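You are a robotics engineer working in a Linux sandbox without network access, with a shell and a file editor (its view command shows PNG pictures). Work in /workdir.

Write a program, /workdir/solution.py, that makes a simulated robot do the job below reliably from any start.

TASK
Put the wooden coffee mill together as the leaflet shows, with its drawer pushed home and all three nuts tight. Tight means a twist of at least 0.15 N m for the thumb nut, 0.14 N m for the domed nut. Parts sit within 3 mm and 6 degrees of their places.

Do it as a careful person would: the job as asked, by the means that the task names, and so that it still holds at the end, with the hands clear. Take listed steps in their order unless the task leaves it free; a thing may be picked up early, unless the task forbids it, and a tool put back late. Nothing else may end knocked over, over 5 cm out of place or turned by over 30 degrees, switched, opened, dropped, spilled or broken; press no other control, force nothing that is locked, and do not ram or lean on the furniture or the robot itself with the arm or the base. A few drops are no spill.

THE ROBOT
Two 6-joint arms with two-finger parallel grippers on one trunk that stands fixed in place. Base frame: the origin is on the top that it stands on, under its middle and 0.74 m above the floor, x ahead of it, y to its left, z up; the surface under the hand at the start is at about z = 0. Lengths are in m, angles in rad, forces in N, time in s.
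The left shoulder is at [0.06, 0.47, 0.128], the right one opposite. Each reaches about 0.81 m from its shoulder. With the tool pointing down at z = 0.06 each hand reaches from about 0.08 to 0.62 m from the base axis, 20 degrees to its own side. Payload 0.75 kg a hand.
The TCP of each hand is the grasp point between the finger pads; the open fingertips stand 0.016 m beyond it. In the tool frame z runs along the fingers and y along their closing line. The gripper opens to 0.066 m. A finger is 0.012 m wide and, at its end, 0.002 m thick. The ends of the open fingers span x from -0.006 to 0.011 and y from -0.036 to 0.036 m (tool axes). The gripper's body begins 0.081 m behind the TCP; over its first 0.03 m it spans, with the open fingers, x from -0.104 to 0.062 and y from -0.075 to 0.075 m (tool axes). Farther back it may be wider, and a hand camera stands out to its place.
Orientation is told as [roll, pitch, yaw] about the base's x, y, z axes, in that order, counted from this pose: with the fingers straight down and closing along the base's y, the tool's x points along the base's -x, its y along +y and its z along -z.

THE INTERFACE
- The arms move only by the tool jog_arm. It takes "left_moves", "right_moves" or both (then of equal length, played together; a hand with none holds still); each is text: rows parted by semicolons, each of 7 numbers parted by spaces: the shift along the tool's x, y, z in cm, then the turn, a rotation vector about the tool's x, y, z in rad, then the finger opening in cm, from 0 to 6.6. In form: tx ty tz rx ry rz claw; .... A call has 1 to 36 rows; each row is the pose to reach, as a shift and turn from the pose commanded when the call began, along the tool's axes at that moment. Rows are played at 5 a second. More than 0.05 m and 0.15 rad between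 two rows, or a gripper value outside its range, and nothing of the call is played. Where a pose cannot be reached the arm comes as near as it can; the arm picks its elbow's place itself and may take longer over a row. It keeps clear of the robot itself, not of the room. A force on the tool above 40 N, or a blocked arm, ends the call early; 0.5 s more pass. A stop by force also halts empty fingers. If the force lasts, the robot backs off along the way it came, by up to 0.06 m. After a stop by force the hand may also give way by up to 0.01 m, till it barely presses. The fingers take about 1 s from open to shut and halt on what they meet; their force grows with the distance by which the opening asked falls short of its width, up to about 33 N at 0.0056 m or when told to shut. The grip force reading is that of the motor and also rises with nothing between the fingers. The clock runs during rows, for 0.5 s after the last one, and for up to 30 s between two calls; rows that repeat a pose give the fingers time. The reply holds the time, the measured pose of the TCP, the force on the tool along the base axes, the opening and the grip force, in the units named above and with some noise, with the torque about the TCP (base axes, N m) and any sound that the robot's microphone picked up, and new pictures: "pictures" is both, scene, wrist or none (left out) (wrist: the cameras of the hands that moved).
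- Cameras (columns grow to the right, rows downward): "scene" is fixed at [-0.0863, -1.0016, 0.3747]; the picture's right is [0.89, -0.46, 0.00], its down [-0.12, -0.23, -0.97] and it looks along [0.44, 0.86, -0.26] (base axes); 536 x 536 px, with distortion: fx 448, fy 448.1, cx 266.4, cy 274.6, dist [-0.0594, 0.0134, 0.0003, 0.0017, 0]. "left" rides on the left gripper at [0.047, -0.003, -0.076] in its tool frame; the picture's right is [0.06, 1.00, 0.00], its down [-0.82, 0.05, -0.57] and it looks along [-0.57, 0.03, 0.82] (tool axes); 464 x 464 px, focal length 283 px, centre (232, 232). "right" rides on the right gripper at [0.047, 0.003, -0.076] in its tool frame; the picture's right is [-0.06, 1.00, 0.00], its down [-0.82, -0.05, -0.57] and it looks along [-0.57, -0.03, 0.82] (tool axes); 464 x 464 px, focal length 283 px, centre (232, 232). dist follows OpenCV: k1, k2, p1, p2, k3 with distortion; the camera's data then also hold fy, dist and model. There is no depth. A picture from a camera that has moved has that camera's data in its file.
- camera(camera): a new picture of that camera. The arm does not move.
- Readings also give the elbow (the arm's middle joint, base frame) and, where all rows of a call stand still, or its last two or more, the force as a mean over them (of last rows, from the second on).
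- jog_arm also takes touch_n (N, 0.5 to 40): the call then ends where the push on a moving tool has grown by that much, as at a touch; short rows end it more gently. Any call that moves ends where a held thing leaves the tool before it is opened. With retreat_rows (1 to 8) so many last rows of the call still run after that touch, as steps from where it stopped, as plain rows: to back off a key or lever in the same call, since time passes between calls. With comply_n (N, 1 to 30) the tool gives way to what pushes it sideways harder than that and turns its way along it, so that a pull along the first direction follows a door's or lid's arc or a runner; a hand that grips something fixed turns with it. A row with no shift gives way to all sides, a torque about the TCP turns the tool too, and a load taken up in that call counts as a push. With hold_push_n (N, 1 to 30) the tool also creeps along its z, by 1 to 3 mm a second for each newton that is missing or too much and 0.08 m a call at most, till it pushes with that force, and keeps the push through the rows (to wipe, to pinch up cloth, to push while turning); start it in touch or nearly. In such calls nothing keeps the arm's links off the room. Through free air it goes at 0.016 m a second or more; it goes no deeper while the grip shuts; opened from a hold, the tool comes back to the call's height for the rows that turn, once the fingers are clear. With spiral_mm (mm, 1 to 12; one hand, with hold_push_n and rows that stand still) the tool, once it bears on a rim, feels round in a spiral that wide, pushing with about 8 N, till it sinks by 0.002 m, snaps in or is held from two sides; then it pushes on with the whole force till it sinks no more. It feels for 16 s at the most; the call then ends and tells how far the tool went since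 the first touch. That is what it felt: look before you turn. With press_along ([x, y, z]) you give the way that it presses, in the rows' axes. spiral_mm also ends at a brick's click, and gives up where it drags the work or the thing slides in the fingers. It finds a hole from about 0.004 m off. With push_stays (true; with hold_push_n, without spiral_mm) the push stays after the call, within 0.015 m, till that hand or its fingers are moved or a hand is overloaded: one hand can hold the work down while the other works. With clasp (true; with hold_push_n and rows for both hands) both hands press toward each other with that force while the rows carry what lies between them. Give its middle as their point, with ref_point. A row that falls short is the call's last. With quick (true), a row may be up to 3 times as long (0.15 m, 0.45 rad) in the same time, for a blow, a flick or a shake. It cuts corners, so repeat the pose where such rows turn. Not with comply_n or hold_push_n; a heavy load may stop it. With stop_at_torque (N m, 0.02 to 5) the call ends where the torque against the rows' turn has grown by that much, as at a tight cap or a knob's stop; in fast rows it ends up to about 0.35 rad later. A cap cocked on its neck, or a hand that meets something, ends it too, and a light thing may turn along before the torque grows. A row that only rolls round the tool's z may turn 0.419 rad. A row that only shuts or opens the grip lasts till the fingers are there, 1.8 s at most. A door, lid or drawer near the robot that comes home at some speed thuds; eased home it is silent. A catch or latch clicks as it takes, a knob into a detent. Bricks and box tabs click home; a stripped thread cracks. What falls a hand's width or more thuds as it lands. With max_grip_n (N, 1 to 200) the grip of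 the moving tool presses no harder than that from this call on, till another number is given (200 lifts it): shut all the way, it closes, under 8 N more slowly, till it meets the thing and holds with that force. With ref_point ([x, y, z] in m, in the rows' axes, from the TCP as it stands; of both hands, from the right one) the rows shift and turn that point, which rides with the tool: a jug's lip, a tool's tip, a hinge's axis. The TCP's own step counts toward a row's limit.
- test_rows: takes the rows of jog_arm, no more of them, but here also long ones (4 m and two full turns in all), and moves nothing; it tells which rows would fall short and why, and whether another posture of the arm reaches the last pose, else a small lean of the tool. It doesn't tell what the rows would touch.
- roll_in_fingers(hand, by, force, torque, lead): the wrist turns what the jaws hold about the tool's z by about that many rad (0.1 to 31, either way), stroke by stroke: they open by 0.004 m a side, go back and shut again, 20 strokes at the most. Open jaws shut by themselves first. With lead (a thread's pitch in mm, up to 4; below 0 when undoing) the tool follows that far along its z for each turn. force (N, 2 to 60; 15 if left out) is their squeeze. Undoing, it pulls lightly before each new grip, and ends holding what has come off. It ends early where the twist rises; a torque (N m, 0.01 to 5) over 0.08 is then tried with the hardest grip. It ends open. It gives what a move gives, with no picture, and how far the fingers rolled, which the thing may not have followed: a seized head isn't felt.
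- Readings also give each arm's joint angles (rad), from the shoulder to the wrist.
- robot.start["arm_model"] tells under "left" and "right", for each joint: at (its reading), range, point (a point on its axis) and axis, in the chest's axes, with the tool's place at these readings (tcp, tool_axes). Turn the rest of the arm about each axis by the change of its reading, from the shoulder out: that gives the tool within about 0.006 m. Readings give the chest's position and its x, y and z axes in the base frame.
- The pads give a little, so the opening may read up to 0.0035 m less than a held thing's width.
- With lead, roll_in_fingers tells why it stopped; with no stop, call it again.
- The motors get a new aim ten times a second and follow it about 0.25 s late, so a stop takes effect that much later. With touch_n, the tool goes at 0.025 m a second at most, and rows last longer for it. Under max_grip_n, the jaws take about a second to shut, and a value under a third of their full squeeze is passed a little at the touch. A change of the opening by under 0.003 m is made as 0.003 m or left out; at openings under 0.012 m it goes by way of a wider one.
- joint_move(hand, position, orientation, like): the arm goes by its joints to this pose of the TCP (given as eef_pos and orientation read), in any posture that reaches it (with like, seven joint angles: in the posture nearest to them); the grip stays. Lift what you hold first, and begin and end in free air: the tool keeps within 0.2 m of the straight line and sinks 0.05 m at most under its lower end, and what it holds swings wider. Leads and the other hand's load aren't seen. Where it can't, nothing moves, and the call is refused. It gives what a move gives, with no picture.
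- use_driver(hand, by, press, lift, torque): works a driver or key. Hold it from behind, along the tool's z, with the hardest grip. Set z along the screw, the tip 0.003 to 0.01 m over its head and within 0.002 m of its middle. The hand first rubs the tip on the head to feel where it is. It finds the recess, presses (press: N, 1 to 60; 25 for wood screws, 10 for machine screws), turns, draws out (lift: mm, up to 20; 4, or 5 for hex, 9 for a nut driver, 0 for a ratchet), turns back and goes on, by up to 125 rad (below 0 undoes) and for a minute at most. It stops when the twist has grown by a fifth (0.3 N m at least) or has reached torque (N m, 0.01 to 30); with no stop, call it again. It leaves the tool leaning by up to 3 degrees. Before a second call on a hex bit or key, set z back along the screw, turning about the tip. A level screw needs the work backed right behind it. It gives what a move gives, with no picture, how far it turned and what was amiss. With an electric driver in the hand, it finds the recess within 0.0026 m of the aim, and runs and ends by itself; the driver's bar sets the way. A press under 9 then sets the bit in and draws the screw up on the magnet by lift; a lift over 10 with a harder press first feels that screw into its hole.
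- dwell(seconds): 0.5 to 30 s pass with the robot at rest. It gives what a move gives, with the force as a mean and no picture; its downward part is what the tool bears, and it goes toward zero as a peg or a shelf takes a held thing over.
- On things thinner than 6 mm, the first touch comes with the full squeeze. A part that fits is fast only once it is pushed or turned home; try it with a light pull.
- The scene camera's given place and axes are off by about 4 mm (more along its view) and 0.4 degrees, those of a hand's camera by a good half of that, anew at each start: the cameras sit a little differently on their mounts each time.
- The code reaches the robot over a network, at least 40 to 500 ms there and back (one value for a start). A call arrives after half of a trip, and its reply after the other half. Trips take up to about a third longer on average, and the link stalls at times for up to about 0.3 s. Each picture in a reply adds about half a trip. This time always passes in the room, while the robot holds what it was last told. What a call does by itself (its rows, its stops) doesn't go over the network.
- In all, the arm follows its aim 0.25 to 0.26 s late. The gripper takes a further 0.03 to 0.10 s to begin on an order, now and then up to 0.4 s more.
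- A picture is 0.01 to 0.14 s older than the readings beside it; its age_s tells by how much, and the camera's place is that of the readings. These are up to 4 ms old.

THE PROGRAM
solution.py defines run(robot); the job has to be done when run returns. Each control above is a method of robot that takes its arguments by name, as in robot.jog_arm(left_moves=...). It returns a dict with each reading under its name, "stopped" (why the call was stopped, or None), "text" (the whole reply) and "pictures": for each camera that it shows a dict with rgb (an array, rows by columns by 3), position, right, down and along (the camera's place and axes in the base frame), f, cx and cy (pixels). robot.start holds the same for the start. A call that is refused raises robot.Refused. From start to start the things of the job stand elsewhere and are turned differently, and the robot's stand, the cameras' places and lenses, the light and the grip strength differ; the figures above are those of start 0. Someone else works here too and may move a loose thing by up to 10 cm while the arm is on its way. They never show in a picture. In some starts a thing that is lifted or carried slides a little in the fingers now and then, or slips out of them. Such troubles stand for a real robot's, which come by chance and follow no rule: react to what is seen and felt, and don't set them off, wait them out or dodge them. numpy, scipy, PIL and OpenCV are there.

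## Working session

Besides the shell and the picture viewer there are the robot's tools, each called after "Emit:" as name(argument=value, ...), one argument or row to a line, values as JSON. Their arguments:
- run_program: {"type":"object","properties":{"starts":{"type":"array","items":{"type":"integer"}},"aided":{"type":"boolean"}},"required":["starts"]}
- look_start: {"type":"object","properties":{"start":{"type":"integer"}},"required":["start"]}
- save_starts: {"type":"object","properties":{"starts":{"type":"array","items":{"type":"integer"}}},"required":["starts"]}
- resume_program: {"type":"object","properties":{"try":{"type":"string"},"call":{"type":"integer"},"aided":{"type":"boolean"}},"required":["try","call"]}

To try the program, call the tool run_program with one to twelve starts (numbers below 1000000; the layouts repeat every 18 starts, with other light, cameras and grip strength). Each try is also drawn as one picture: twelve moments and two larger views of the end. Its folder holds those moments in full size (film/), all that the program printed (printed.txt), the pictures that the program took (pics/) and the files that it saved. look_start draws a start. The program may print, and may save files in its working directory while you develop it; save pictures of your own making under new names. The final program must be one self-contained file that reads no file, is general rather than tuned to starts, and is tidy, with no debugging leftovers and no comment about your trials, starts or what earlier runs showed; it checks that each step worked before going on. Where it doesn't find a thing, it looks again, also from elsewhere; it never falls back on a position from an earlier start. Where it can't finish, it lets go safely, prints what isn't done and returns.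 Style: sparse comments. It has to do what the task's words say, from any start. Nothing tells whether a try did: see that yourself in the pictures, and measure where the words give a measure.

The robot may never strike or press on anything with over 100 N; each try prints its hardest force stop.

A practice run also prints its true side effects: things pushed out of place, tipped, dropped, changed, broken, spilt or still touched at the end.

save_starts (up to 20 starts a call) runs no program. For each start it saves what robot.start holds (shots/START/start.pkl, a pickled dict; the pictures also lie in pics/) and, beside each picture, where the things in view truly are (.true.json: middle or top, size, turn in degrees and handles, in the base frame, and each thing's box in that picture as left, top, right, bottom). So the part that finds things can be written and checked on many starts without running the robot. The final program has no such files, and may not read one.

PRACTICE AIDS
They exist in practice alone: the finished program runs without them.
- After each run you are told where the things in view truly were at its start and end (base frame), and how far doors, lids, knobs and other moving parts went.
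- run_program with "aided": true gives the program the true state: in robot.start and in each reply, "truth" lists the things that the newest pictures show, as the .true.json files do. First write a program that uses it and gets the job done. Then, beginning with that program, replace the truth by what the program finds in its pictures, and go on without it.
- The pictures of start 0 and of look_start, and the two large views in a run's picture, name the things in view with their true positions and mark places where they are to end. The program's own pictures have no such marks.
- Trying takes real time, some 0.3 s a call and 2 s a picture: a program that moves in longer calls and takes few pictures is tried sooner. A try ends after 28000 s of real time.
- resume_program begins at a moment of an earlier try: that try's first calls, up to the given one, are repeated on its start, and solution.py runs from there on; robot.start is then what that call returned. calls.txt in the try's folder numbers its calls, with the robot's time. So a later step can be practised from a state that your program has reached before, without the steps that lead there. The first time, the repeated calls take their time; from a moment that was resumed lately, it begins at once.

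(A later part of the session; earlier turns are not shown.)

```bash
cd /workdir; cat dev/job.py
```

```text
WIND = 2.85
ATTEMPTS = 4
MOUTH = shift(0, -0.133, 0.010)


def heading(T):
    return yaw_of(T @ pose(DOWN))


class Job(Sight):
    """The steps of the leaflet."""

    def strain(self, arm, T):
        return wrap(heading(T) - arm.bearing(T[:3, 3])) ** 2

    def spare(self, arm, T, opening, lift, skip):
        """Room round the hand at T, or -1 if it cannot get there from above."""
        q = arm.reach(shift(z=lift) @ T)
        if q is None or arm.reach(T, q) is None:
            return -1
        return self.room(apply(T, hand_points(opening)), skip)

    def plan(self, arm, part):
        """The grasp and the seat that suit the arm and leave it room at both ends; a part in the hand keeps its grasp."""
        known = {}

        def burden(T, opening, lift):
            key = (T.round(4) + 0.0).tobytes()
            if key not in known:
                room = self.spare(arm, T, opening, lift, [part])
                known[key] = np.inf if room <= 0 else (300 * max(0, 0.004 - room)
                                                       + 40 * max(0, arm.stretch(arm.reach(shift(z=lift) @ T)) - 0.575))
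            return known[key]

        key = spin(wrap(yaw_of(inv(self.box.T) @ self.shaft.T), np.pi / 2) if part.keyed else 0)
        options = [(2 * cost + 0.15 * self.strain(arm, part.T @ G) + 0.5 * self.strain(arm, self.box.T @ seat @ key @ G), G, seat @ key)
                   for G, cost in ([(inv(arm.load[1]), 0)] if arm.load else part.grasps()) for seat in part.seats()]
        choice = np.inf, None, None
        for cost, G, seat in sorted(options, key=lambda o: o[0]):
            if cost < choice[0]:
                cost += burden(self.box.T @ seat @ G, part.width + 0.008, part.entries[0] + 0.02)
            if cost < choice[0] and not arm.load:
                cost += burden(part.T @ G, part.width + part.gap, 0.04)
            if cost < choice[0]:
                choice = cost, G, seat
        if choice[1] is None:
            raise Trouble('there is no way to take the %s to its place' % part.name)
        note('plan', part.name, 'cost %.2f' % choice[0], 'yaw', np.degrees([heading(part.T @ choice[1]), heading(self.box.T @ choice[2] @ choice[1])]).round(), 'lean', np.degrees(tilt_of(choice[1] @ pose(DOWN))).round())
        return choice[1:]

    def find(self, arm, part, near):
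        """Look for a part round near, and then over its whole side of the table."""
        for place, radius in ((near, 0.13), (SIDES[arm.name], 0.22)):
            self.survey(arm, [part], place, radius, {part.rest, BOARD, 0.0})
            if part.T is not None:
                return
        raise Trouble('the %s is not to be seen' % part.name)

    def close_on(self, arm, goal, part):
        """Come down round a part and shut the fingers on it."""
        arm.opening = part.width + part.gap
        arm.settle(shift(z=0.016) @ goal, 0.0006)
        arm.go_on(shift(z=0.005) @ goal, 0.0015, learn=0.7)
        arm.go_on(goal)
        if arm.T[2, 3] > goal[2, 3] + 0.0015:
            arm.go_on(shift(z=-0.002) @ goal)
        arm.relax(-0.4)
        if arm.T[2, 3] > goal[2, 3] + 0.004:
            raise Trouble('the %s fingers met something' % arm.name)
        arm.grip(0)
        note('closed', (difference(arm.T, goal) * 1000).round(1)[:3], 'width', arm.width, arm.reply[arm.name + '_gripper_force'])
        if not max(part.width - 0.004, 0.0004) < arm.width < part.width + 0.004:
            raise Trouble('the %s fingers missed their hold' % arm.name)

    def pick(self, arm, part, G):
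        arm.opening = OPEN
        part.T = self.sight_part(self.look_from(arm, shift(z=0.04) @ part.T @ G), part)
        arm.opening = max(part.width + part.gap, 0.03)
        arm.move(shift(z=0.022) @ part.T @ G, 0.008, hold=2)
        if norm(difference(self.sight_part(arm.look(), part), part.T)[:2]) > 0.003:
            raise Trouble('the %s has moved' % part.name)
        self.close_on(arm, part.T @ G, part)
        grip = inv(arm.T) @ part.T
        grip[1, 3] = inv(G)[1, 3]
        arm.load, arm.grasped = (part, grip), [grip]
        arm.move(shift(z=0.03) @ arm.T, 0.006)
        self.sight_load(arm, arm.look())

    def put_back(self, arm):
        part, grip = arm.load
        goal = part.T @ inv(grip)
        self.travel(arm, shift(z=0.03) @ goal)
        arm.settle(shift(z=0.016) @ goal)
        self.sink(arm, goal, 0.016, -0.002)
        self.release(arm)

    def release(self, arm):
        part, grip = arm.load
        part.T, arm.load = arm.T @ grip, None
        arm.opening = part.width + 0.008
        arm.relax(0)
        arm.move(shift(z=0.025) @ arm.T, 0.005)

    def slide_box(self, goal):
        """Hold the box's top between its bore and its edge, and slide it to goal."""
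        for _ in range(3):
            miss = difference(self.box.T, goal)
            note('box off', (miss * 1000).round(1)[[0, 1, 5]])
            if norm(miss[:2]) < 0.005 and abs(miss[5]) < 0.06:
                return
            options = [(max(self.strain(arm, B @ G) for B in (self.box.T, goal)) + (arm is self.right), arm, G)
                       for arm in self.arms.values() for G, _ in self.box.grasps()
                       if min(self.spare(arm, B @ G, 0.058, 0.04, [self.box, self.drawer]) for B in (self.box.T, goal)) > 0.008]
            if not options:
                raise Trouble('neither hand can move the box')
            _, arm, G = min(options, key=lambda o: o[0])
            self.park(self.left if arm is self.right else self.right)
            arm.opening = OPEN
            B = self.sight_box(self.look_from(arm, shift(z=0.04) @ self.box.T @ G))
            self.close_on(arm, B @ G, self.box)
            hold = inv(self.box.T) @ arm.T
            arm.move(goal @ hold, 0.004)
            arm.opening = 0.056
            arm.relax(0)
            self.move_box(arm.T @ inv(hold))
            arm.move(shift(z=0.04) @ arm.T, 0.008)
            self.sight_box(arm.look())

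    def box_poses(self, ahead):
        """Poses near the one that the box was found in, the nearest first."""
        moves = [(x, y, turn) for x in ahead for y in (0, -0.02, -0.036, 0.02) for turn in np.radians([0, -10, -21, 10, 21])]
        moves.sort(key=lambda m: np.hypot(*m[:2]) / 0.02 + abs(m[2]) / 0.25 + 4 * (np.hypot(*m[:2]) > 0.041))
        return [moved(self.home, np.array([x, y, 0, 0, 0, turn])) for x, y, turn in moves
                if abs(self.home[1, 3] + y - MIDDLE[1, 3]) <= max(abs(self.home[1, 3] - MIDDLE[1, 3]), 0.02)]

    def workable(self, B):
        """Whether the box at B is near its own place and its far post within the right hand's reach."""
        away = difference(B, self.home)
        post = apply(B, (-0.05, 0, 0))[:2] - self.right.chain.shoulder[:2]
        return norm(away[:2]) < 0.043 and abs(away[5]) < 0.42 and norm(post) < 0.54

    def pusher(self, B, x, out, gap):
        """The tool pose with the shut fingers gap short of the drawer's front; it leans back to pass under the top."""
        lean = np.interp(out, (0, 0.045), (0.4, 0.2))
        return B @ shift(y=-out - gap) @ Drawer.seat @ pinch(np.copysign(25, x), 12 * lean - 53, 25, np.pi / 2, lean)

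    def drawer_grasp(self, B, margin):
        """A grasp that takes the drawer into a box at B, or None."""
        arm, skip = self.left, [self.drawer, self.box]
        if self.room(apply(B @ MOUTH, self.drawer.points), skip) < margin:
            return None
        for G, _ in self.drawer.grasps():
            poses = [B @ MOUTH @ G] + [self.pusher(B, G[0, 3], out, 0.008) for out in (0.045, 0)]
            if (all(self.spare(arm, T, 0.02, 0.05, skip) > margin + 0.006 for T in poses)
                    and self.spare(arm, self.drawer.T @ G, 0.02, 0.04, skip) > 0.002):
                return G
        return None

    def fit_drawer(self):
        arm, drawer = self.left, self.drawer
        poses = (B for B in self.box_poses((0, 0.015, 0.028, 0.04, 0.055, 0.07, 0.085)) if self.drawer_grasp(B, 0.014) is not None)
        while (G := self.drawer_grasp(self.box.T, 0.007)) is None:
            goal = next(poses, None)
            if goal is None:
                raise Trouble('there is no room in front of the box for the drawer')
            self.slide_box(goal)
        note('drawer grasp', G[:3, 3], np.degrees(tilt_of(G @ pose(DOWN))))
        self.park(self.right)
        arm.opening = OPEN
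        B = self.sight_box(self.look_from(arm, shift(z=0.02) @ self.box.T @ MOUTH @ G))
        watched = self.sight_box(self.right.look())
        self.pick(arm, drawer, G)

        def at(x, y, z=0.0):
            return B @ shift(x, y - 0.063, 0.010 + z) @ inv(arm.load[1])

        self.travel(arm, at(0, -0.070, 0.04))
        for x in (0, 0.001, -0.001, 0.002, -0.002):
            arm.move(at(x, -0.068, 0.012), 0.006)
            before, watched = watched, self.sight_box(self.right.look())
            B = watched @ inv(before) @ B if norm(difference(watched, before)[:2]) > 0.002 else B
            self.sight_load(arm, arm.look())
            arm.settle(at(x, -0.060, 0.003), 0.0005, 0.0012, back=B[:3, :3] @ (0, -0.004, 0.006))
            arm.go_on(at(x, -0.057, -0.001))
            tell('drawer', 'mill box')
            arm.go_on(at(x, -0.043, -0.001))
            pushed = difference(self.sight_box(self.right.look()), watched)
            note('in', (B[:3, :3].T @ difference(arm.T, at(x, -0.043))[:3] * 1000).round(1), (pushed * 1000).round(1))
            if norm((difference(arm.T, at(x, -0.043)) - pushed)[:2]) < 0.005:
                break
            arm.move(at(x, -0.066), 0.003)
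        else:
            raise Trouble('the drawer does not go in')
        arm.go_on(at(x, -0.017 - inv(arm.load[1])[1, 3]), 0.003)
        self.release(arm)
        drawer.mounted, drawer.side = True, G[0, 3]

    def sight_drawer(self, view):
        """How far the drawer stands out of the box."""
        B = self.sight_box(view)
        found = best(fit([view], Drawer.mark, B @ shift(y=-out) @ Drawer.seat, freedom(B, (0.7, 3, 0.5 + 40 * out), (0.3 + 50 * out, 0.3, 0.7)),
                         [(Box.shape, B)], (6, 4, 2.5)) for out in np.arange(0, 0.08, 0.005))
        out = -(inv(B @ Drawer.seat) @ found.T)[1, 3]
        note('drawer out %.1f' % (out * 1000), '%.2f' % found.score, found.count, show=(view, [(Drawer.shape, found.T), (Box.shape, B)]))
        if found.score < FOUND:
            self.drawer.mounted = False
            raise Trouble('the drawer is not in the box')
        self.drawer.T = self.box.T @ shift(y=-out) @ Drawer.seat
        return out

    def push_drawer(self):
        arm, x = self.left, self.drawer.side
        out = -(inv(self.box.T @ Drawer.seat) @ self.drawer.T)[1, 3]
        for _ in range(5):
            arm.opening = OPEN
            out = self.sight_drawer(self.look_from(arm, shift(z=0.04) @ self.pusher(self.box.T, x, out, 0.008 + max(0, 0.03 - out))))
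            tell('drawer', 'mill box')
            if out < 0.0012:
                return
            arm.grip(0)
            arm.move(self.pusher(self.box.T, x, out, 0.008), 0.006)
            arm.move(self.pusher(self.box.T, x, 0, -0.004), 0.002)
            arm.move(shift(z=0.01) @ self.pusher(self.box.T, x, 0, 0.015), 0.006)
            out, self.drawer.T = 0, self.box.T @ Drawer.seat
        raise Trouble('the drawer does not go home')

    def overlook(self, arm, T):
        """A clear pose over T, drawn back until the camera has the near edge of the box's top in view."""
        for rise in np.arange(0, 0.1, 0.01):
            camera = shift(z=rise) @ T @ arm.mount
            ray = camera[:3, :3] @ (0, -0.8, 1)
            near = camera[:3, 3] + ray * (0.095 - camera[2, 3]) / ray[2]
            ahead = spin(heading(T))[:3, 0]
            back = shift(*-ahead * max(0, (near - self.box.T[:3, 3]) @ ahead + 0.095)) @ shift(z=rise) @ T
            if self.clear(arm, arm.reach(back)):
                return back
        return T

    def sink(self, arm, goal, height, lowest):
        """Lower the tool from height over goal until it is held up; tells how high it then is."""
        while True:
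            before = arm.T[2, 3]
            height -= 0.005
            arm.go_on(shift(z=height) @ goal)
            reached = arm.T[2, 3] - goal[2, 3]
            if reached < lowest or reached - height > 0.008 and before - arm.T[2, 3] < 0.001 or reached - height > 0.014:
                note('sunk to %.1f' % (reached * 1000), (difference(arm.T, goal) * 1000).round(1)[[0, 1, 3, 4, 5]])
                return reached

    def place(self, arm, part, seat):
        """Lower the part in the hand on to its seat, or on to its thread."""
        def goal(height=0.0):
            return shift(z=height) @ B @ seat @ inv(arm.load[1])

        B, top, height = self.box.T, part.entries[0] + 0.02, part.entries[-1] + 0.004
        for attempt in range(6):
            view = self.look_from(arm, self.overlook(arm, goal(top)))
            self.sight_load(arm, view)
            B = self.sight_box(view)
            if self.spare(arm, goal(), arm.width, top, [part]) <= 0:
                seat = self.plan(arm, part)[1]
            over = self.route(arm, goal(top), 0.02)
            arm.follow(over + arm.line(goal(height + 0.01), 0.008, over[-1])[1:], learn=0)
            view = arm.look()
            self.sight_load(arm, view)
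            B = self.sight_box(view, B) @ spin(2.2 * attempt) @ shift(0.0008 * (attempt > 1)) @ spin(-2.2 * attempt)
            arm.settle(goal(height))
            reached = self.sink(arm, goal(), height, part.thread - 0.003)
            for turn in (0.3, -0.6, 0.9, -1.2, 1.45) if part.keyed else ():
                if 0.005 < reached < part.entries[0] - 0.005:
                    arm.roll(turn, 0.06)
                    seat = seat @ spin(-turn)
                    reached = arm.T[2, 3] - goal()[2, 3]
                    note('wiggle', turn, 'reached %.1f' % (reached * 1000))
                    if reached < part.entries[0] - 0.014:
                        arm.goal = arm.line(goal(reached))[-1]
                        reached = self.sink(arm, goal(), reached, -0.003)
                        break
            if reached < part.thread + 0.0035:
                return
            arm.relax(0)
            arm.move(shift(z=top - reached) @ arm.T, 0.006)
        raise Trouble('the %s does not go on' % part.name)

    def seated(self, view, part, raised=0.0):
        """Whether the view shows the part at its seat."""
        B = self.sight_box(view)
        T = shift(z=raised) @ B @ part.seat @ spin(yaw_of(inv(B) @ part.T))
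        droop = 6 if part is self.crank else 1
        found = fit([view], part.shape, T, freedom(T, (0.7, 0.7, 2.5), (1, droop, 4 if part.period else 0)), self.around(T, [part]), (8, 6, 4, 2.5))
        off = difference(found.T, T)
        note('seated', part.name, '%.2f' % found.score, found.count, (off * 1000).round(1), show=(view, [(part.shape, found.T)] + self.around(T, [part])))
        if found.score < 0.35 or norm(off[:3]) > 0.003:
            return False
        part.T = self.box.T @ part.seat @ spin(yaw_of(inv(B) @ found.T))
        return True

    def centre_on(self, arm, nut, depth=0.0, wind=-WIND):
        """Put the open fingers round a nut on its thread, depth from the middle of the last joint."""
        arm.opening = nut.width + 0.018
        arm.roll(wind - arm.q[5])
        centre = apply(self.sight_box(arm.look()) @ nut.seat, (0, 0, 0.019))
        arm.settle(tool_pose(centre, heading(arm.T)) @ shift(-depth), 0.0006, 0.001)
        arm.relax(0)

    def shut_on(self, arm, nut):
        arm.grip(0)
        if abs(arm.width - nut.width + 0.0015) > 0.0015:
            note('bad hold', arm.width)
            return False
        return True

    def run_down(self, arm, nut):
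        """Turn a nut, stroke by stroke, until it is felt to seat."""
        self.centre_on(arm, nut)
        for _ in range(4 + int(max(nut.to_turn, 0) / (2 * WIND))):
            if not self.shut_on(arm, nut):
                self.centre_on(arm, nut)
                continue
            start = arm.q[5]
            quick = np.clip(nut.to_turn - 1, 0, WIND - start)
            free = (quick < 0.1 or arm.roll(quick, 0.25, stop_at_torque=0.1))
            free = free and (WIND - arm.q[5] < 0.1 or arm.roll(WIND - arm.q[5], 0.08, stop_at_torque=0.1))
            nut.to_turn -= arm.q[5] - start
            arm.grip(nut.width + 0.009)
            if not free:
                break
            arm.roll(-WIND - arm.q[5])
        note('run down, left %.1f' % nut.to_turn)

    def tighten(self, arm, nut, torque):
        """Twist a seated nut, held in the middle of the pads; tells whether the wrist felt that torque."""
        self.centre_on(arm, nut, 0.003)
        felt = self.shut_on(arm, nut) and not arm.roll(0.4, 0.06, stop_at_torque=torque) and 'torque' in str(arm.reply['stopped'])
        twist = arm.twist
        note('tighten', torque, felt, arm.width, twist, 'q6 %.2f' % (arm.q[5] + WIND))
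        arm.grip(nut.width + 0.009)
        return felt, twist

    def start_thread(self, arm, nut):
        arm.relax(0.5)
        start = arm.q[5]
        arm.roll(WIND - start, 0.25, stop_at_torque=0.1)
        nut.to_turn = 2 * np.pi * nut.thread / 0.001 - (arm.q[5] - start)
        nut.T, arm.load = self.box.T @ nut.seat, None
        arm.grip(nut.width + 0.018)
        arm.relax(0)

    def screw_on(self, arm, nut):
        above = apply(self.box.T @ nut.seat, (0, 0, 0.045))
        if norm(arm.T[:2, 3] - above[:2]) > 0.005:
            arm.opening = nut.width + 0.018
            self.travel(arm, tool_pose(above, arm.bearing(above)))
        for _ in range(3):
            self.run_down(arm, nut)
            tell(NAMES[nut.name], 'crank', 'mill box')
            for torque in (0.22, 0.2, 0.18):
                felt, twist = self.tighten(arm, nut, torque)
                if felt or twist < 0.1:
                    break
            if felt:
                arm.move(shift(z=0.025) @ arm.T, 0.005)
                return
        raise Trouble('the %s does not come tight' % nut.name)

    def bar_crank(self):
        """Hold the shut left fingers level in the way of the crank's knob."""
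        arm, centre = self.left, self.box.T[:3, 3]
        arm.opening = 0
        for lean in (1.3, 1.2, 1.4):
            for turn in (0, -0.25, 0.25, -0.5):
                yaw = arm.bearing(centre) + turn
                goal = shift(*centre) @ spin(yaw) @ tool_pose((-0.084, 0, 0.178), 0, lean)
                if self.clear(arm, arm.reach(goal)):
                    self.travel(arm, goal @ shift(z=-0.06))
                    arm.move(goal, 0.01)
                    note('bar', lean, turn, (difference(arm.T, goal) * 1000).round(1))
                    return
        raise Trouble('the left hand cannot get to the crank')

    def turn_crank(self, nut):
        """Turn the crank, by its nut, to where the leaflet shows it."""
        arm, crank = self.right, self.crank
        for _ in range(4):
            arm.opening = OPEN
            centre = self.box.T[:3, 3] + (0, 0, 0.16)
            view = self.look_at(arm, centre, arm.bearing(centre), 0.75, 0.22)
            if view is None:
                break
            seat = self.sight_box(view) @ crank.seat
            found = best(fit([view], crank.shape, T, freedom(T, (0.7, 0.7, 0.7), (0.5, 2, 4)), self.around(T, [crank]), (8, 4, 2.5))
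                         for _, T in search([view], crank.shape, seat, 0.002, crank.turns(0.07)))
            angle = yaw_of(inv(seat) @ found.T)
            note('crank at %.0f' % np.degrees(angle), '%.2f' % found.score, found.count, show=(view, [(crank.shape, found.T)]))
            tell('crank')
            crank.T = self.box.T @ crank.seat @ spin(angle)
            if found.score < FOUND:
                break
            if abs(angle) < 0.05:
                return
            angle = (angle + 0.7) % (2 * np.pi) - 0.7
            above = tool_pose(apply(self.box.T @ nut.seat, (0, 0, 0.045)), arm.bearing(centre))
            arm.opening = nut.width + 0.018
            self.travel(arm, above)
            self.centre_on(arm, nut, wind=-angle / 2)
            if self.shut_on(arm, nut):
                arm.roll(angle, 0.12, stop_at_torque=0.12)
                crank.T = self.box.T @ crank.seat
            arm.grip(nut.width + 0.018)
            arm.move(shift(z=0.025) @ arm.T, 0.005)
        raise Trouble('the crank is not where the leaflet shows it')

    def sight_key(self, arm):
        """How the square on the shaft is turned."""
        arm.opening = OPEN
        top = self.box.T[:3, 3] + (0, 0, 0.15)
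        view = self.look_at(arm, top, arm.bearing(top), 0.6, 0.16)
        if view:
            seat = self.sight_box(view) @ Shaft.seat
            found = best(fit([view], Shaft.mark, seat @ spin(turn), freedom(seat, (0.7, 0.7, 0.5), (0, 0, 6)),
                             self.around(seat, [self.shaft]), (4, 2.5)) for turn in self.shaft.turns(np.radians(10)))
            note('key %.0f' % np.degrees(wrap(yaw_of(inv(seat) @ found.T), np.pi / 2)), '%.2f' % found.score, found.count, show=(view, [(Shaft.shape, found.T)]))
            tell('burr shaft')
            if found.score > FOUND:
                self.shaft.T = self.box.T @ Shaft.seat @ spin(yaw_of(inv(seat) @ found.T))

    def mount(self, arm, part):
        if part.keyed:
            self.sight_key(arm)
        G, seat = self.plan(arm, part)
        self.pick(arm, part, G)
        self.place(arm, part, seat)
        if part.thread:
            self.start_thread(arm, part)
        else:
            self.release(arm)
        part.mounted = True

    def check(self, arm, part):
        arm.grip(OPEN)
        if not self.seated(arm.look(), part):
            note('NOT SEATED')
        tell(NAMES[part.name], 'mill box')

    def step(self, arm, part):
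        """One step of the leaflet, taken up from wherever it has got to."""
        if part is self.drawer:
            if not part.mounted:
                self.fit_drawer()
            self.push_drawer()
            if not self.workable(self.box.T):
                self.slide_box(next(filter(self.workable, self.box_poses((0, 0.015, -0.015, 0.028))), self.home))
            return
        self.park(self.left if arm is self.right else self.right)
        if isinstance(part, DomedNut):
            self.bar_crank()
        if not part.mounted:
            self.mount(arm, part)
        if part.thread:
            self.screw_on(arm, part)
        self.check(arm, part)
        if isinstance(part, DomedNut):
            self.left.move(self.left.T @ shift(z=-0.06), 0.01)
            self.park(self.left)
            self.turn_crank(part)

    def let_go(self, arm):
        """Put down what the hand holds and draw it back."""
        if arm.load:
            arm.move(shift(z=0.03) @ arm.T, 0.006)
            self.put_back(arm)
        arm.grip(min(max(arm.opening, arm.width + 0.008), OPEN))

    def complete(self, part):
        arm = self.arms[part.hand]
        for attempt in range(ATTEMPTS):
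            try:
                if attempt:
                    for hand in self.arms.values():
                        self.let_go(hand)
                    self.park(self.left if arm is self.right else self.right)
                    arm.opening = OPEN
                    self.find_box(arm)
                if not part.mounted and (attempt or part.T is None):
                    self.find(arm, part, SIDES[arm.name] if part.T is None else part.T[:2, 3])
                return self.step(arm, part)
            except Trouble as trouble:
                print('Trouble with the %s: %s.' % (part.name, trouble))
                tell(NAMES[part.name], 'mill box')
        for hand in self.arms.values():
            self.let_go(hand)
        raise Trouble('the %s is not done' % part.name)

    def prepare(self):
        self.park(self.left)
        for arm in (self.right, self.left):
            self.calibrate(arm)
            self.survey(arm, [p for p in self.steps if p.hand == arm.name], SIDES[arm.name], 0.18)
            del self.unseen[arm.name]
            self.park(arm)
        self.home = self.box.T
```

```bash
cd /workdir; cat dev/geo.py dev/vis.py dev/parts.py
```

```text
import cv2
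import numpy as np
from scipy.spatial.transform import Rotation as Rot

DOWN = np.diag([-1.0, 1.0, -1.0])


def rotation(v):
    return cv2.Rodrigues(np.asarray(v, float))[0]


def rotvec(R):
    return Rot.from_matrix(R).as_rotvec()


def pose(R=None, p=(0, 0, 0)):
    T = np.eye(4)
    if R is not None:
        T[:3, :3] = R
    T[:3, 3] = p
    return T


def shift(x=0.0, y=0.0, z=0.0):
    return pose(None, (x, y, z))


def spin(yaw, p=(0, 0, 0)):
    return pose(rotation((0, 0, yaw)), p)


def inv(T):
    return pose(T[:3, :3].T, -T[:3, :3].T @ T[:3, 3])


def apply(T, p):
    return np.asarray(p, float) @ T[:3, :3].T + T[:3, 3]


def difference(A, B):
    """Shift and turn, in the outer frame's axes, that take B to A."""
    return np.r_[A[:3, 3] - B[:3, 3], rotvec(A[:3, :3] @ B[:3, :3].T)]


def moved(T, d):
    return pose(rotation(d[3:]) @ T[:3, :3], T[:3, 3] + d[:3])


def yaw_of(T):
    return np.arctan2(T[1, 0] - T[0, 1], T[0, 0] + T[1, 1])


def tilt_of(T):
    return np.arccos(np.clip(T[2, 2], -1, 1))


def wrap(a, period=2 * np.pi):
    return (a + period / 2) % period - period / 2


def norm(v):
    return float(np.linalg.norm(v))


def tool_pose(p, yaw=0.0, lean=0.0):
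    """Fingers down, camera side facing along yaw, fingertips leaning forward by lean."""
    return pose(rotation((0, 0, yaw)) @ rotation((0, -lean, 0)) @ DOWN, p)


def read_pose(reply, hand):
    return pose(Rot.from_euler('xyz', reply[hand + '_orientation']).as_matrix() @ DOWN, reply[hand + '_eef_pos'])


class Shape:
    """A triangle mesh with the edges that can show in a picture."""

    def __init__(self, points, faces, wires=()):
        self.points, self.faces, self.wires = np.array(points, float), np.array(faces, int).reshape(-1, 3), list(wires)
        a, b, c = self.points[self.faces].transpose(1, 0, 2)
        normals = np.cross(b - a, c - a)
        self.normals = normals / np.maximum(np.linalg.norm(normals, axis=1, keepdims=True), 1e-15)
        sides = {}
        for k, face in enumerate(self.faces.tolist()):
            for i in range(3):
                sides.setdefault(tuple(sorted((face[i], face[i - 1]))), []).append(k)
        pairs = [(e, f) for e, f in sides.items() if len(f) == 2]
        self.ends = np.array([e for e, _ in pairs] + self.wires, int).reshape(-1, 2)
        self.beside = np.array([f for _, f in pairs], int).reshape(-1, 2)
        self.crease = np.einsum('ij,ij->i', *self.normals[self.beside].transpose(1, 0, 2)) < 0.85

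    def __add__(self, other):
        n = len(self.points)
        return Shape(np.vstack([self.points, other.points]), np.vstack([self.faces, other.faces + n]),
                     self.wires + [(i + n, j + n) for i, j in other.wires])

    def at(self, T):
        return Shape(apply(T, self.points), self.faces, self.wires)

    def outline(self, eye):
        front = np.einsum('ij,ij->i', self.normals, eye - self.points[self.faces[:, 0]]) > 0
        a, b = front[self.beside].T
        return self.ends[np.r_[(a != b) | (self.crease & a), np.ones(len(self.wires), bool)]], front


def loft(rings, closed=False):
    """Skin over rings of points that run counter-clockwise, from the lowest ring up."""
    m, n = len(rings), len(rings[0])
    faces = []
    for k in range(m if closed else m - 1):
        lo, hi = k * n, (k + 1) % m * n
        for i in range(n):
            j = (i + 1) % n
            faces += [(lo + i, lo + j, hi + j), (lo + i, hi + j, hi + i)]
    points = np.vstack(rings)
    if not closed:
        points = np.vstack([points, rings[0].mean(0), rings[-1].mean(0)])
        for i in range(n):
            j = (i + 1) % n
            faces += [(m * n, j, i), (m * n + 1, (m - 1) * n + i, (m - 1) * n + j)]
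    return Shape(points, faces)


def circle(r, z, x=0.0, y=0.0, n=36):
    a = np.arange(n) * 2 * np.pi / n
    return np.c_[x + r * np.cos(a), y + r * np.sin(a), np.full(n, z)] / 1000


def oblong(x0, x1, y0, y1, z):
    return np.array([(x0, y0, z), (x1, y0, z), (x1, y1, z), (x0, y1, z)]) / 1000


def lathe(profile, x=0.0, y=0.0, closed=False, n=36):
    return loft([circle(r, z, x, y, n) for r, z in profile], closed)


def block(x0, x1, y0, y1, z0, z1):
    return loft([oblong(x0, x1, y0, y1, z) for z in (z0, z1)])


def slab(x0, x1, y0, y1, z0, z1, edge, corner=None):
    """A block with rounded edges and corners."""
    corner = edge + 0.1 if corner is None else corner
    a = (np.arange(16) % 4 / 3 + np.arange(16) // 4) * np.pi / 2
    centres = np.repeat([(x1 - corner, y1 - corner), (x0 + corner, y1 - corner),
                         (x0 + corner, y0 + corner), (x1 - corner, y0 + corner)], 4, 0)
    b = np.radians([0, 30, 60, 90])
    levels = [(edge * (1 - np.sin(t)), z0 + edge * (1 - np.cos(t))) for t in b]
    levels += [(edge * (1 - np.cos(t)), z1 - edge * (1 - np.sin(t))) for t in b]
    return loft([np.c_[centres + (corner - inset) * np.c_[np.cos(a), np.sin(a)], np.full(16, z)] / 1000
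                 for inset, z in levels])


def wire(points, closed=True):
    n = len(points)
    return Shape(points, [], [(i, (i + 1) % n) for i in range(n if closed else n - 1)])


def hidden(points, scene):
    """Which points (camera frame) lie behind a face of the (shape, pose in the camera frame) pairs."""
    out = np.zeros(len(points), bool)
    rays = points.astype(np.float32)
    reach = 1 - 0.0007 / np.linalg.norm(points, axis=1)
    for shape, T in scene:
        a, b, c = apply(T, shape.points)[shape.faces].transpose(1, 0, 2)
        volume = np.einsum('ij,ij->i', a, np.cross(b, c))
        front = volume < 0
        a, b, c, volume = a[front], b[front], c[front], volume[front]
        u, v, w = (rays @ np.cross(p, q).T.astype(np.float32) for p, q in ((a, b), (b, c), (c, a)))
        i, j = np.nonzero((u <= 0) & (v <= 0) & (w <= 0))
        near = volume[j] > (u[i, j] + v[i, j] + w[i, j]) * reach[i]
        out[i[near]] = True
    return out


class View:
    """A hand camera's picture, with the camera's pose and the area that the fingers cover."""

    def __init__(self, picture, T):
        self.rgb = np.asarray(picture['rgb'])
        self.image = cv2.GaussianBlur(self.rgb.astype(np.float32), (0, 0), 0.6)
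        self.f, self.centre = picture['f'], np.array([picture['cx'], picture['cy']]) - 0.5
        self.T = T
        self.covered = np.zeros(self.rgb.shape[:2], np.uint8)
        self.maps = None

    def pixels(self, points):
        return self.f * points[..., :2] / np.maximum(points[..., 2:], 1e-3) + self.centre

    def project(self, points):
        return self.pixels(apply(inv(self.T), points))

    def on_plane(self, uv, z):
        uv = np.asarray(uv, float)
        rays = np.concatenate([(uv - self.centre) / self.f, np.ones(uv.shape[:-1] + (1,))], -1) @ self.T[:3, :3].T
        return self.T[:3, 3] + rays * ((z - self.T[2, 3]) / np.minimum(rays[..., 2:], -1e-3))

    def cover(self, areas, T):
        for points in areas:
            uv = np.clip(self.pixels(apply(T, points)), -3000, 3000)
            cv2.fillConvexPoly(self.covered, cv2.convexHull(np.round(uv).astype(np.int32)), 1)
        self.covered = cv2.dilate(self.covered, np.ones((7, 7), np.uint8))

    def edge_maps(self):
        """Edge strength in eight directions, spread by a few pixels."""
        if self.maps is None:
            gx, gy = (cv2.Sobel(self.image, cv2.CV_32F, *d) / 8 for d in ((1, 0), (0, 1)))
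            floor = 8 + 0.25 * self.image.mean(2)
            maps = []
            for a in np.arange(8) * np.pi / 8:
                across, along = (np.linalg.norm(gx * np.cos(b) + gy * np.sin(b), axis=2) for b in (a, a + np.pi / 2))
                g = np.maximum(across - along, 0) ** 2
                g = (g / (g + floor)).astype(np.float32)
                g = cv2.GaussianBlur(cv2.dilate(g, np.ones((3, 3))), (0, 0), 1.2) - 0.5 * cv2.GaussianBlur(g, (0, 0), 6)
                g[self.covered > 0] = 0.15
                maps.append(np.pad(g[1:-1, 1:-1], 1, constant_values=0.15))
            self.maps = np.array(maps)
        return self.maps

    def free(self, uv):
        h, w = self.covered.shape
        u, v = np.round(uv).astype(int).T
        inside = (u > 2) & (v > 2) & (u < w - 3) & (v < h - 3)
        return inside & (self.covered[np.clip(v, 0, h - 1), np.clip(u, 0, w - 1)] == 0)

    def samples(self, shape, T, others=(), spacing=3.0, everywhere=False):
        """Visible edge points of a shape: their two mesh points and the share between them."""
        M = inv(self.T) @ T
        ends, _ = shape.outline(inv(M)[:3, 3])
        P = apply(M, shape.points)[ends]
        ahead = P[..., 2].min(1) > 0.02
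        ends, P = ends[ahead], P[ahead]
        length = np.minimum(np.linalg.norm(np.diff(self.pixels(P), axis=1)[:, 0], axis=1), 1500)
        total = np.r_[0, np.cumsum(length)]
        s = np.arange(spacing / 2, total[-1], spacing)
        k = np.searchsorted(total, s, 'right') - 1
        t = (s - total[k]) / length[k]
        points = P[k, 0] + (P[k, 1] - P[k, 0]) * t[:, None]
        keep = np.nonzero(self.free(self.pixels(points)) | everywhere)[0]
        scene = [(shape, M)] + [(o, inv(self.T) @ To) for o, To in others]
        keep = keep[~hidden(points[keep], scene)]
        return ends[k[keep]], t[keep]

    def trace(self, points, ends, t):
        """World points, pixels and edge normals of samples."""
        a, b = points[ends].transpose(1, 0, 2)
        P = a + (b - a) * t[:, None]
        d = self.project(b) - self.project(a)
        d /= np.maximum(np.linalg.norm(d, axis=1, keepdims=True), 1e-9)
        return P, self.project(P), np.c_[-d[:, 1], d[:, 0]]

    def edges(self, uv, normals, reach):
        """Offsets and strengths of the colour edges along each normal."""
        s = np.arange(-reach - 1.5, reach + 1.6, 0.5)
        line = uv[:, None] + normals[:, None] * s[None, :, None]
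        along = np.c_[normals[:, 1], -normals[:, 0]][:, None]
        colour = sum(cv2.remap(self.image, (line + k * along).astype(np.float32), None, cv2.INTER_CUBIC,
                               borderMode=cv2.BORDER_REPLICATE) for k in (-1.3, 0, 1.3)) / 3
        step = colour[:, 2:] - colour[:, :-2]
        grey = step.mean(2, keepdims=True)
        g = np.sqrt(grey[..., 0] ** 2 + 3 * ((step - grey) ** 2).sum(2))
        left, mid, right = g[:, :-2], g[:, 1:-1], g[:, 2:]
        peak = (mid >= left) & (mid > right) & self.free(line[:, 2:-2].reshape(-1, 2)).reshape(mid.shape)
        offset = s[2:-2] + 0.25 * (left - right) / np.minimum(left + right - 2 * mid, -1e-6)
        floor = 8 + 0.25 * colour[:, 2:-2].mean(2)
        return offset, np.where(peak, mid ** 2 / (mid ** 2 + floor), 0)

    def jacobian(self, P, normals, pivot):
        """Pixel motion along the normals for a shift and a turn about pivot, in world axes."""
        C = apply(inv(self.T), P)
        g = np.c_[normals, -(normals * C[:, :2]).sum(1) / C[:, 2]] * (self.f / C[:, 2:]) @ self.T[:3, :3].T
        return np.c_[g, np.cross(P - pivot, g)]


def pick_edges(offset, strength, predicted, sigma):
    r = offset - predicted[:, None]
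    w = strength * np.exp(-0.5 * (r / sigma) ** 2)
    k = w.argmax(1)
    rows = np.arange(len(k))
    return offset[rows, k], w[rows, k]


class Fit:
    def __init__(self, T, score, count, covariance):
        self.T, self.score, self.count, self.covariance = T, score, count, covariance


def fit(views, shape, T, spread, others=(), reaches=(8, 4, 2.5), prior=None):
    """Lay a shape's edges on those of the pictures.

    spread: 6 x k matrix, the one-sigma shifts and turns (world axes, about T's origin) that the pose may take.
    """
    prior = T if prior is None else prior
    x = np.linalg.lstsq(spread, difference(T, prior), rcond=None)[0]
    H, score, count = np.eye(len(x)), 0.0, 0
    for reach in reaches:
        T = moved(prior, spread @ x)
        parts = []
        for view in views:
            P, uv, normals = view.trace(apply(T, shape.points), *view.samples(shape, T, others))
            if len(P):
                parts.append((*view.edges(uv, normals, reach), view.jacobian(P, normals, T[:3, 3]) @ spread))
        if not parts:
            return Fit(T, 0.0, 0, spread @ spread.T)
        offset, strength, J = (np.vstack(p) for p in zip(*parts))
        dx = np.zeros(len(x))
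        for sigma in np.geomspace(reach * 0.6, max(0.6, reach * 0.2), 7):
            target, w = pick_edges(offset, strength, J @ dx, sigma)
            w = w / (4 * sigma ** 2)
            H = (J.T * w) @ J + np.eye(len(x))
            dx = np.linalg.solve(H, (J.T * w) @ target - x)
        x = x + dx
        score, count = pick_edges(offset, strength, J @ dx, 0.8)[1].mean(), len(J)
    return Fit(moved(prior, spread @ x), score, count, spread @ np.linalg.inv(H) @ spread.T)


def freedom(T, shifts, turns):
    """Spread along the axes of T: shifts in mm, turns in degrees."""
    R = T[:3, :3]
    S = np.block([[R * np.array(shifts) / 1000, np.zeros((3, 3))], [np.zeros((3, 3)), R * np.radians(turns)]])
    return S[:, np.abs(S).max(0) > 0]


def search(views, shape, T, radius, turns=(0.0,), keep=4, detail=120):
    """The best places for a shape within radius of T and turned about the vertical, as (score, pose) pairs."""
    step = 2.5 * min(norm(T[:3, 3] - view.T[:3, 3]) / view.f for view in views)
    line = np.arange(-int(radius / step), int(radius / step) + 1) * step
    grid = np.stack([*np.meshgrid(line, line), np.zeros((len(line),) * 2)], -1).reshape(-1, 3)
    found = []
    for turn in turns:
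        Tt = moved(T, np.array([0, 0, 0, 0, 0, turn]))
        scores = np.zeros((len(line),) * 2, np.float32)
        for view in views:
            P, _, normals = view.trace(apply(Tt, shape.points), *view.samples(shape, Tt, everywhere=True))
            if len(P) < 10:
                continue
            maps = view.edge_maps()
            some = np.linspace(0, len(P) - 1, min(len(P), detail)).astype(int)
            bins = np.round(np.arctan2(*normals[some].T[::-1]) * 8 / np.pi).astype(int) % 8
            points, offsets = apply(inv(view.T), P[some]).astype(np.float32), (grid @ view.T[:3, :3]).astype(np.float32)
            scale = np.float32(view.f) / np.maximum(points[:, 2] + offsets[:, 2:], np.float32(1e-3))
            u, v = (np.clip((points[:, k] + offsets[:, k:k + 1]) * scale + float(view.centre[k] + 0.5), 0, len(maps[0]) - 1).astype(int)
                    for k in (0, 1))
            seen = maps[bins, v, u].mean(1).reshape(len(line), -1)
            scores += seen if len(views) == 1 else 0.5 * (seen + cv2.dilate(seen, np.ones((3, 3))))
        peaks = np.nonzero((scores == cv2.dilate(scores, np.ones((7, 7)))).ravel())[0]
        for k in peaks[np.argsort(-scores.ravel()[peaks])[:keep]]:
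            found.append((scores.ravel()[k] / len(views), shift(*grid[k]) @ Tt))
    return sorted(found, key=lambda f: -f[0])[:keep]


def spread_of(covariance):
    values, vectors = np.linalg.eigh(covariance)
    return vectors * np.sqrt(np.maximum(values, 1e-14))


def about(spread, T, pivot):
    """A spread whose turns go about pivot, told about the origin of T."""
    return np.vstack([spread[:3] + np.cross(spread[3:].T, T[:3, 3] - pivot).T, spread[3:]])


# Shapes are in mm, with the origin at the middle of the underside. The mill's drawer side is -y.
def prism(half_x, half_y, z0, z1, x=0.0, y=0.0, corner=0.0):
    return np.array([x, y, (z0 + z1) / 2, half_x, half_y, (z1 - z0) / 2, corner]) / 1000


def drum(r, z0, z1, x=0.0, y=0.0):
    return prism(r, r, z0, z1, x, y, r)


def distance(points, solid):
    d = np.abs(points - solid[:3]) - solid[3:6]
    flat = d[:, :2] + solid[6]
    flat = np.linalg.norm(np.maximum(flat, 0), axis=1) + np.minimum(flat.max(1), 0) - solid[6]
    d = np.c_[flat, d[:, 2]]
    return np.linalg.norm(np.maximum(d, 0), axis=1) + np.minimum(d.max(1), 0)


def cloud(solids, step=0.008):
    """Points on the skins of solids."""
    points = []
    for s in solids:
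        grid = np.stack(np.meshgrid(*[np.linspace(-h, h, int(2 * h / step) + 2) for h in s[3:6]]), -1).reshape(-1, 3)
        grid = grid[(np.abs(grid) > s[3:6] - 1e-6).any(1)]
        if s[6]:
            grid[:, :2] *= np.minimum(1, s[6] / np.maximum(np.linalg.norm(grid[:, :2], axis=1, keepdims=True), 1e-9))
        points.append(grid + s[:3])
    return np.vstack(points)


def pinch(x, y, z, yaw, lean=0.0):
    """Tool pose with the pads at x, y and the lowest corner of the fingertips at height z (mm)."""
    T = tool_pose((0, 0, 0), yaw, lean)
    pad, tips = apply(T, (2.5, 0, 11)), apply(T, [(9.7, 0, 15.7), (-1, 0, 15.7)])
    return shift(*np.array([x - pad[0], y - pad[1], z - tips[:, 2].min()]) / 1000) @ T


OPEN = 0.066
BOARD = 0.010
YAWS = np.radians(np.arange(0, 360, 15))
LEANS = np.radians([0, 10, 20, 30])
CAMERA_TILT = 0.607
HAND = cloud([prism(32.5, 75, -100, -67, -2.5), prism(16, 14, -100, -66, 46), prism(35, 23, -150, -95, -70),
              drum(32, -230, -100)], 0.011)


def hand_points(width):
    s = np.r_[0, 4, 8:64:7]
    finger = [np.c_[x, v, 15.7 - s] for x, v in ((-1 - 0.364 * s, 0.1 * s), (-1 - 0.364 * s, 2 + 0.2 * s),
                                                 (9.7 - 0.4 * s, 0.1 * s), (9.7 + 0.2 * s, 2 + 0.44 * s))]
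    finger = np.vstack([np.vstack(finger) / 1000, cloud([prism(28, 16, -67, -50, 4, 20)], 0.011)]) + (0, width / 2, 0)
    return np.vstack([HAND, finger, finger * (1, -1, 1)])


def finger_areas(width):
    """Convex sets of points, in the tool frame, that hold the fingers."""
    blade = [(9.7, -0.3, 15), (-0.9, -0.2, 15.2), (-25, 6.3, -51), (9.7, 2.5, 15), (23, 30, -48), (0, 30, -60)]
    root = [(31.7, 4.5, -50), (32.5, 25, -50), (32, 60, -52), (20, 6, -66), (20, 60, -66)]
    return [(np.array(p) + (0, width * 500, 0)) * (1, side, 1) / 1000 for p in (blade, root) for side in (1, -1)]


def finger_edges(width):
    lines = [[(9.69, -0.06, 15.67), (-1.04, -0.13, 15.54), (-23.1, 6.09, -45)], [(8.45, 1.23, 17), (16.89, 19.8, -25)],
             [(-14.34, 6.52, -48), (2.51, 1.79, -1.81), (5.39, 3.31, -17)]]
    return total(wire((np.array(line) + (0, width * 500, 0)) * (1, side, 1) / 1000, False)
                 for line in lines for side in (1, -1))


def total(shapes):
    shapes = list(shapes)
    return sum(shapes[1:], shapes[0])


def square(half, z):
    return oblong(-half, half, -half, half, z)


class Part:
    """A piece of the mill. T is its pose, once seen, and seat its place in the frame of the box.

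    mark is the detail that tells it from its look-alikes, period the turn that leaves it looking the same
    (0 if round), entries the heights over the seat where it first meets the mill.
    """
    name, shape, mark, solids = '', None, None, []
    hand, width, gap, rest, period = 'right', 0.0, 0.016, BOARD, 0.0
    seat, entries, thread, keyed = np.eye(4), (), 0.0, False

    def __init__(self):
        self.T, self.mounted = None, False
        self.points = cloud(self.solids)

    def turns(self, step):
        return np.arange(0, (self.period or step) - 1e-6, step)

    def seats(self):
        return [self.seat @ spin(a) for a in (np.arange(0, 6.28, self.period) if self.period else YAWS)]

    def overlaps(self, T, other, U):
        points = apply(inv(U) @ T, self.points)
        return min(distance(points, solid).min() for solid in other.solids) < -0.002


class Box(Part):
    name, width, rest, period = 'box', 0.042, 0.0, 2 * np.pi
    shape = (slab(-66, 66, -67, 67, 0, 10, 2.7) + block(-54.8, 54.8, -54.8, 54.8, 10, 85)
             + block(-62.9, 62.9, -62.9, 62.9, 85, 95) + wire(circle(20.7, 95))
             + total(lathe([(6.9, 95), (6.9, 134), (2.9, 134), (2.9, 152), (2, 153)], x, n=24) for x in (-50, 50))
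             + wire(np.array([(-37.1, -55, 10), (-37.1, -55, 48.2), (37.1, -55, 48.2), (37.1, -55, 10)]) / 1000, False))
    solids = [prism(66, 67, 0, 10), prism(55, 55, 10, 85), prism(63, 63, 85, 95),
              drum(7, 95, 134, -50), drum(7, 95, 134, 50), drum(3, 134, 153, -50), drum(3, 134, 153, 50)]

    def grasps(self):
        return [(pinch(0, y, 86.5, yaw), 0) for y in (-41.5, 41.5) for yaw in (0, np.pi)]


class Drawer(Part):
    name, hand, width, period = 'drawer', 'left', 0.004, 2 * np.pi
    mark = slab(-43, 43, -43, -35, 0, 43.5, 2.3) + lathe([(5, 0), (5, 7), (9, 10), (9, 18), (8.5, 19), (7.5, 19.5)], n=20).at(
        pose(rotation((np.pi / 2, 0, 0)), (0, -0.043, 0.0222)))
    shape = mark + loft([oblong(inset - 36, 36 - inset, inset - 35, 63 - inset, z) for inset, z in (
        (0, 0), (0, 34.4), (0.28, 35.45), (1.05, 36.22), (2.1, 36.5), (3.15, 36.22), (3.92, 35.45), (4.2, 34.4), (4.2, 4))])
    solids = [prism(36, 50, 0, 36, y=13), prism(43, 4, 0, 44, y=-39), prism(9, 10, 13, 31, y=-53)]
    seat = shift(0, -0.020, 0.010)

    def grasps(self):
        return [(pinch(34 * side, -19, 20, np.pi / 2, 0.21), 0) for side in (1, -1)]


class Ring(Part):
    name, hand, width, gap = 'burr ring', 'left', 0.040, 0.009
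    shape = lathe([(20, 0), (20, 20), (27.1, 20), (27.1, 24), (20, 24), (20, 34), (16.5, 34), (15, 0)], closed=True)
    solids = [drum(20, 0, 34), drum(27, 20, 24)]
    seat, entries = shift(z=0.075), (0.020,)

    def grasps(self):
        return [(pinch(0, 0, 25.5, yaw, lean), lean) for yaw in YAWS for lean in LEANS]


class Shaft(Part):
    name, hand, width, rest, period = 'burr shaft', 'left', 0.0112, 0.012, np.pi / 2
    mark = block(-3.2, 3.2, -3.2, 3.2, 95.4, 114.2)
    shape = (lathe([(4, 0), (4, 13), (13.2, 13), (13.9, 26), (5.75, 48.7), (5.75, 95.4)], n=24) + mark
             + lathe([(2.55, 114.2), (2.55, 125.5), (1.9, 126.2)], n=16))
    solids = [drum(4, 0, 13), drum(14, 13, 40), drum(5.6, 40, 126)]
    seat, entries = shift(z=0.054), (0.055, 0.043)

    def grasps(self):
        return [(pinch(0, 0, 68, yaw, lean), abs(lean - 0.2)) for yaw in YAWS for lean in LEANS]


class Hopper(Part):
    name, hand, width = 'hopper', 'left', 0.002
    shape = (lathe([(26.8, 0), (26.8, 11), (37.1, 23.6), (38.6, 32.8), (36.9, 32.8), (35, 24), (21, 8.5), (21, 0)], closed=True)
             + wire(circle(35, 24)) + wire(circle(37.2, 23.6)))
    solids = [drum(27, 0, 15), drum(38.6, 15, 29)]
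    seat, entries = shift(z=0.099), (0.081, 0.010)

    def grasps(self):
        return [(spin(yaw) @ pose(rotation((-0.19 * side, 0, 0)), (0, 0.0362 * side, 0.025)) @ pinch(0, 0, 0, 0, lean), lean)
                for yaw in YAWS for lean in LEANS for side in (1, -1)]


class Bridge(Part):
    name, width, rest, period = 'bridge', 0.022, 0.022, np.pi
    shape = (block(-61.3, 61.3, -11, 11, 0, 7) + wire(circle(6.3, 7))
             + total(wire(circle(3.65, 7, x, n=18)) for x in (-50, 50)))
    solids = [prism(61, 11, 0, 7)]
    seat, entries = shift(z=0.134), (0.046,)

    def grasps(self):
        return [(pinch(0, 0, -1.5, yaw, lean), lean) for yaw in (0, np.pi) for lean in LEANS[:2]]


class ThumbNut(Part):
    name, width = 'thumb nut', 0.022
    mark = wire(circle(3.25, 12, n=18))
    shape = lathe([(10.3, 0), (11, 0.8), (11, 11), (10, 12)]) + mark
    solids = [drum(11, 0, 12)]
    entries, thread = (0.012,), 0.006

    def __init__(self, x):
        super().__init__()
        self.seat = shift(x, 0, 0.141)

    def grasps(self):
        return [(tool_pose((0, 0, 0.0187), yaw), 0) for yaw in YAWS]


class Collar(Part):
    name, width, period = 'collar', 0.035, np.pi / 2
    angles = np.radians(20.5 + np.add.outer(np.arange(12) * 30, (-9.5, -5.5, 5.5, 9.5))).ravel()
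    teeth = np.tile((16.65, 18.4, 18.4, 16.65), 12)[:, None] * np.c_[np.cos(angles), np.sin(angles), np.zeros(48)] / 1000
    mark = wire(square(3.85, 9))
    shape = loft([teeth, teeth + (0, 0, 0.009)]) + mark
    solids = [drum(18, 0, 9)]
    seat, entries, keyed = shift(z=0.1494), (0.0306,), True

    def grasps(self):
        return [(pinch(0, 0, 2.5, yaw), 0) for yaw in YAWS]


class Crank(Part):
    name, width, rest, period = 'crank', 0.022, 0.020, 2 * np.pi
    mark = lathe([(6, 5), (6, 10.8), (13, 20.4), (13, 34.6), (10.3, 39.8)], 85, n=24)
    shape = lathe([(11, 0), (11, 11)]) + wire(square(3.8, 11)) + block(9.5, 92, -6, 6, 0, 5) + mark
    solids = [drum(11, 0, 11), prism(42, 6, 0, 5, 50), drum(13, 5, 40, 85)]
    seat, entries, keyed = shift(z=0.1584), (0.0216,), True

    def grasps(self):
        return [(pinch(0, 0, 2.5, yaw, lean), lean) for yaw in (0, np.pi) for lean in LEANS[:2]]


class DomedNut(Part):
    name, width = 'domed nut', 0.022
    mark = lathe([(9.2, 11), (8.6, 13.6), (6.9, 16.3), (4, 18.3), (1, 19)])
    shape = lathe([(11, 0), (11, 10), (10, 11)]) + mark
    solids = [drum(11, 0, 19)]
    seat, entries, thread = shift(z=0.1694), (0.0106,), 0.0045
    grasps = ThumbNut.grasps
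```

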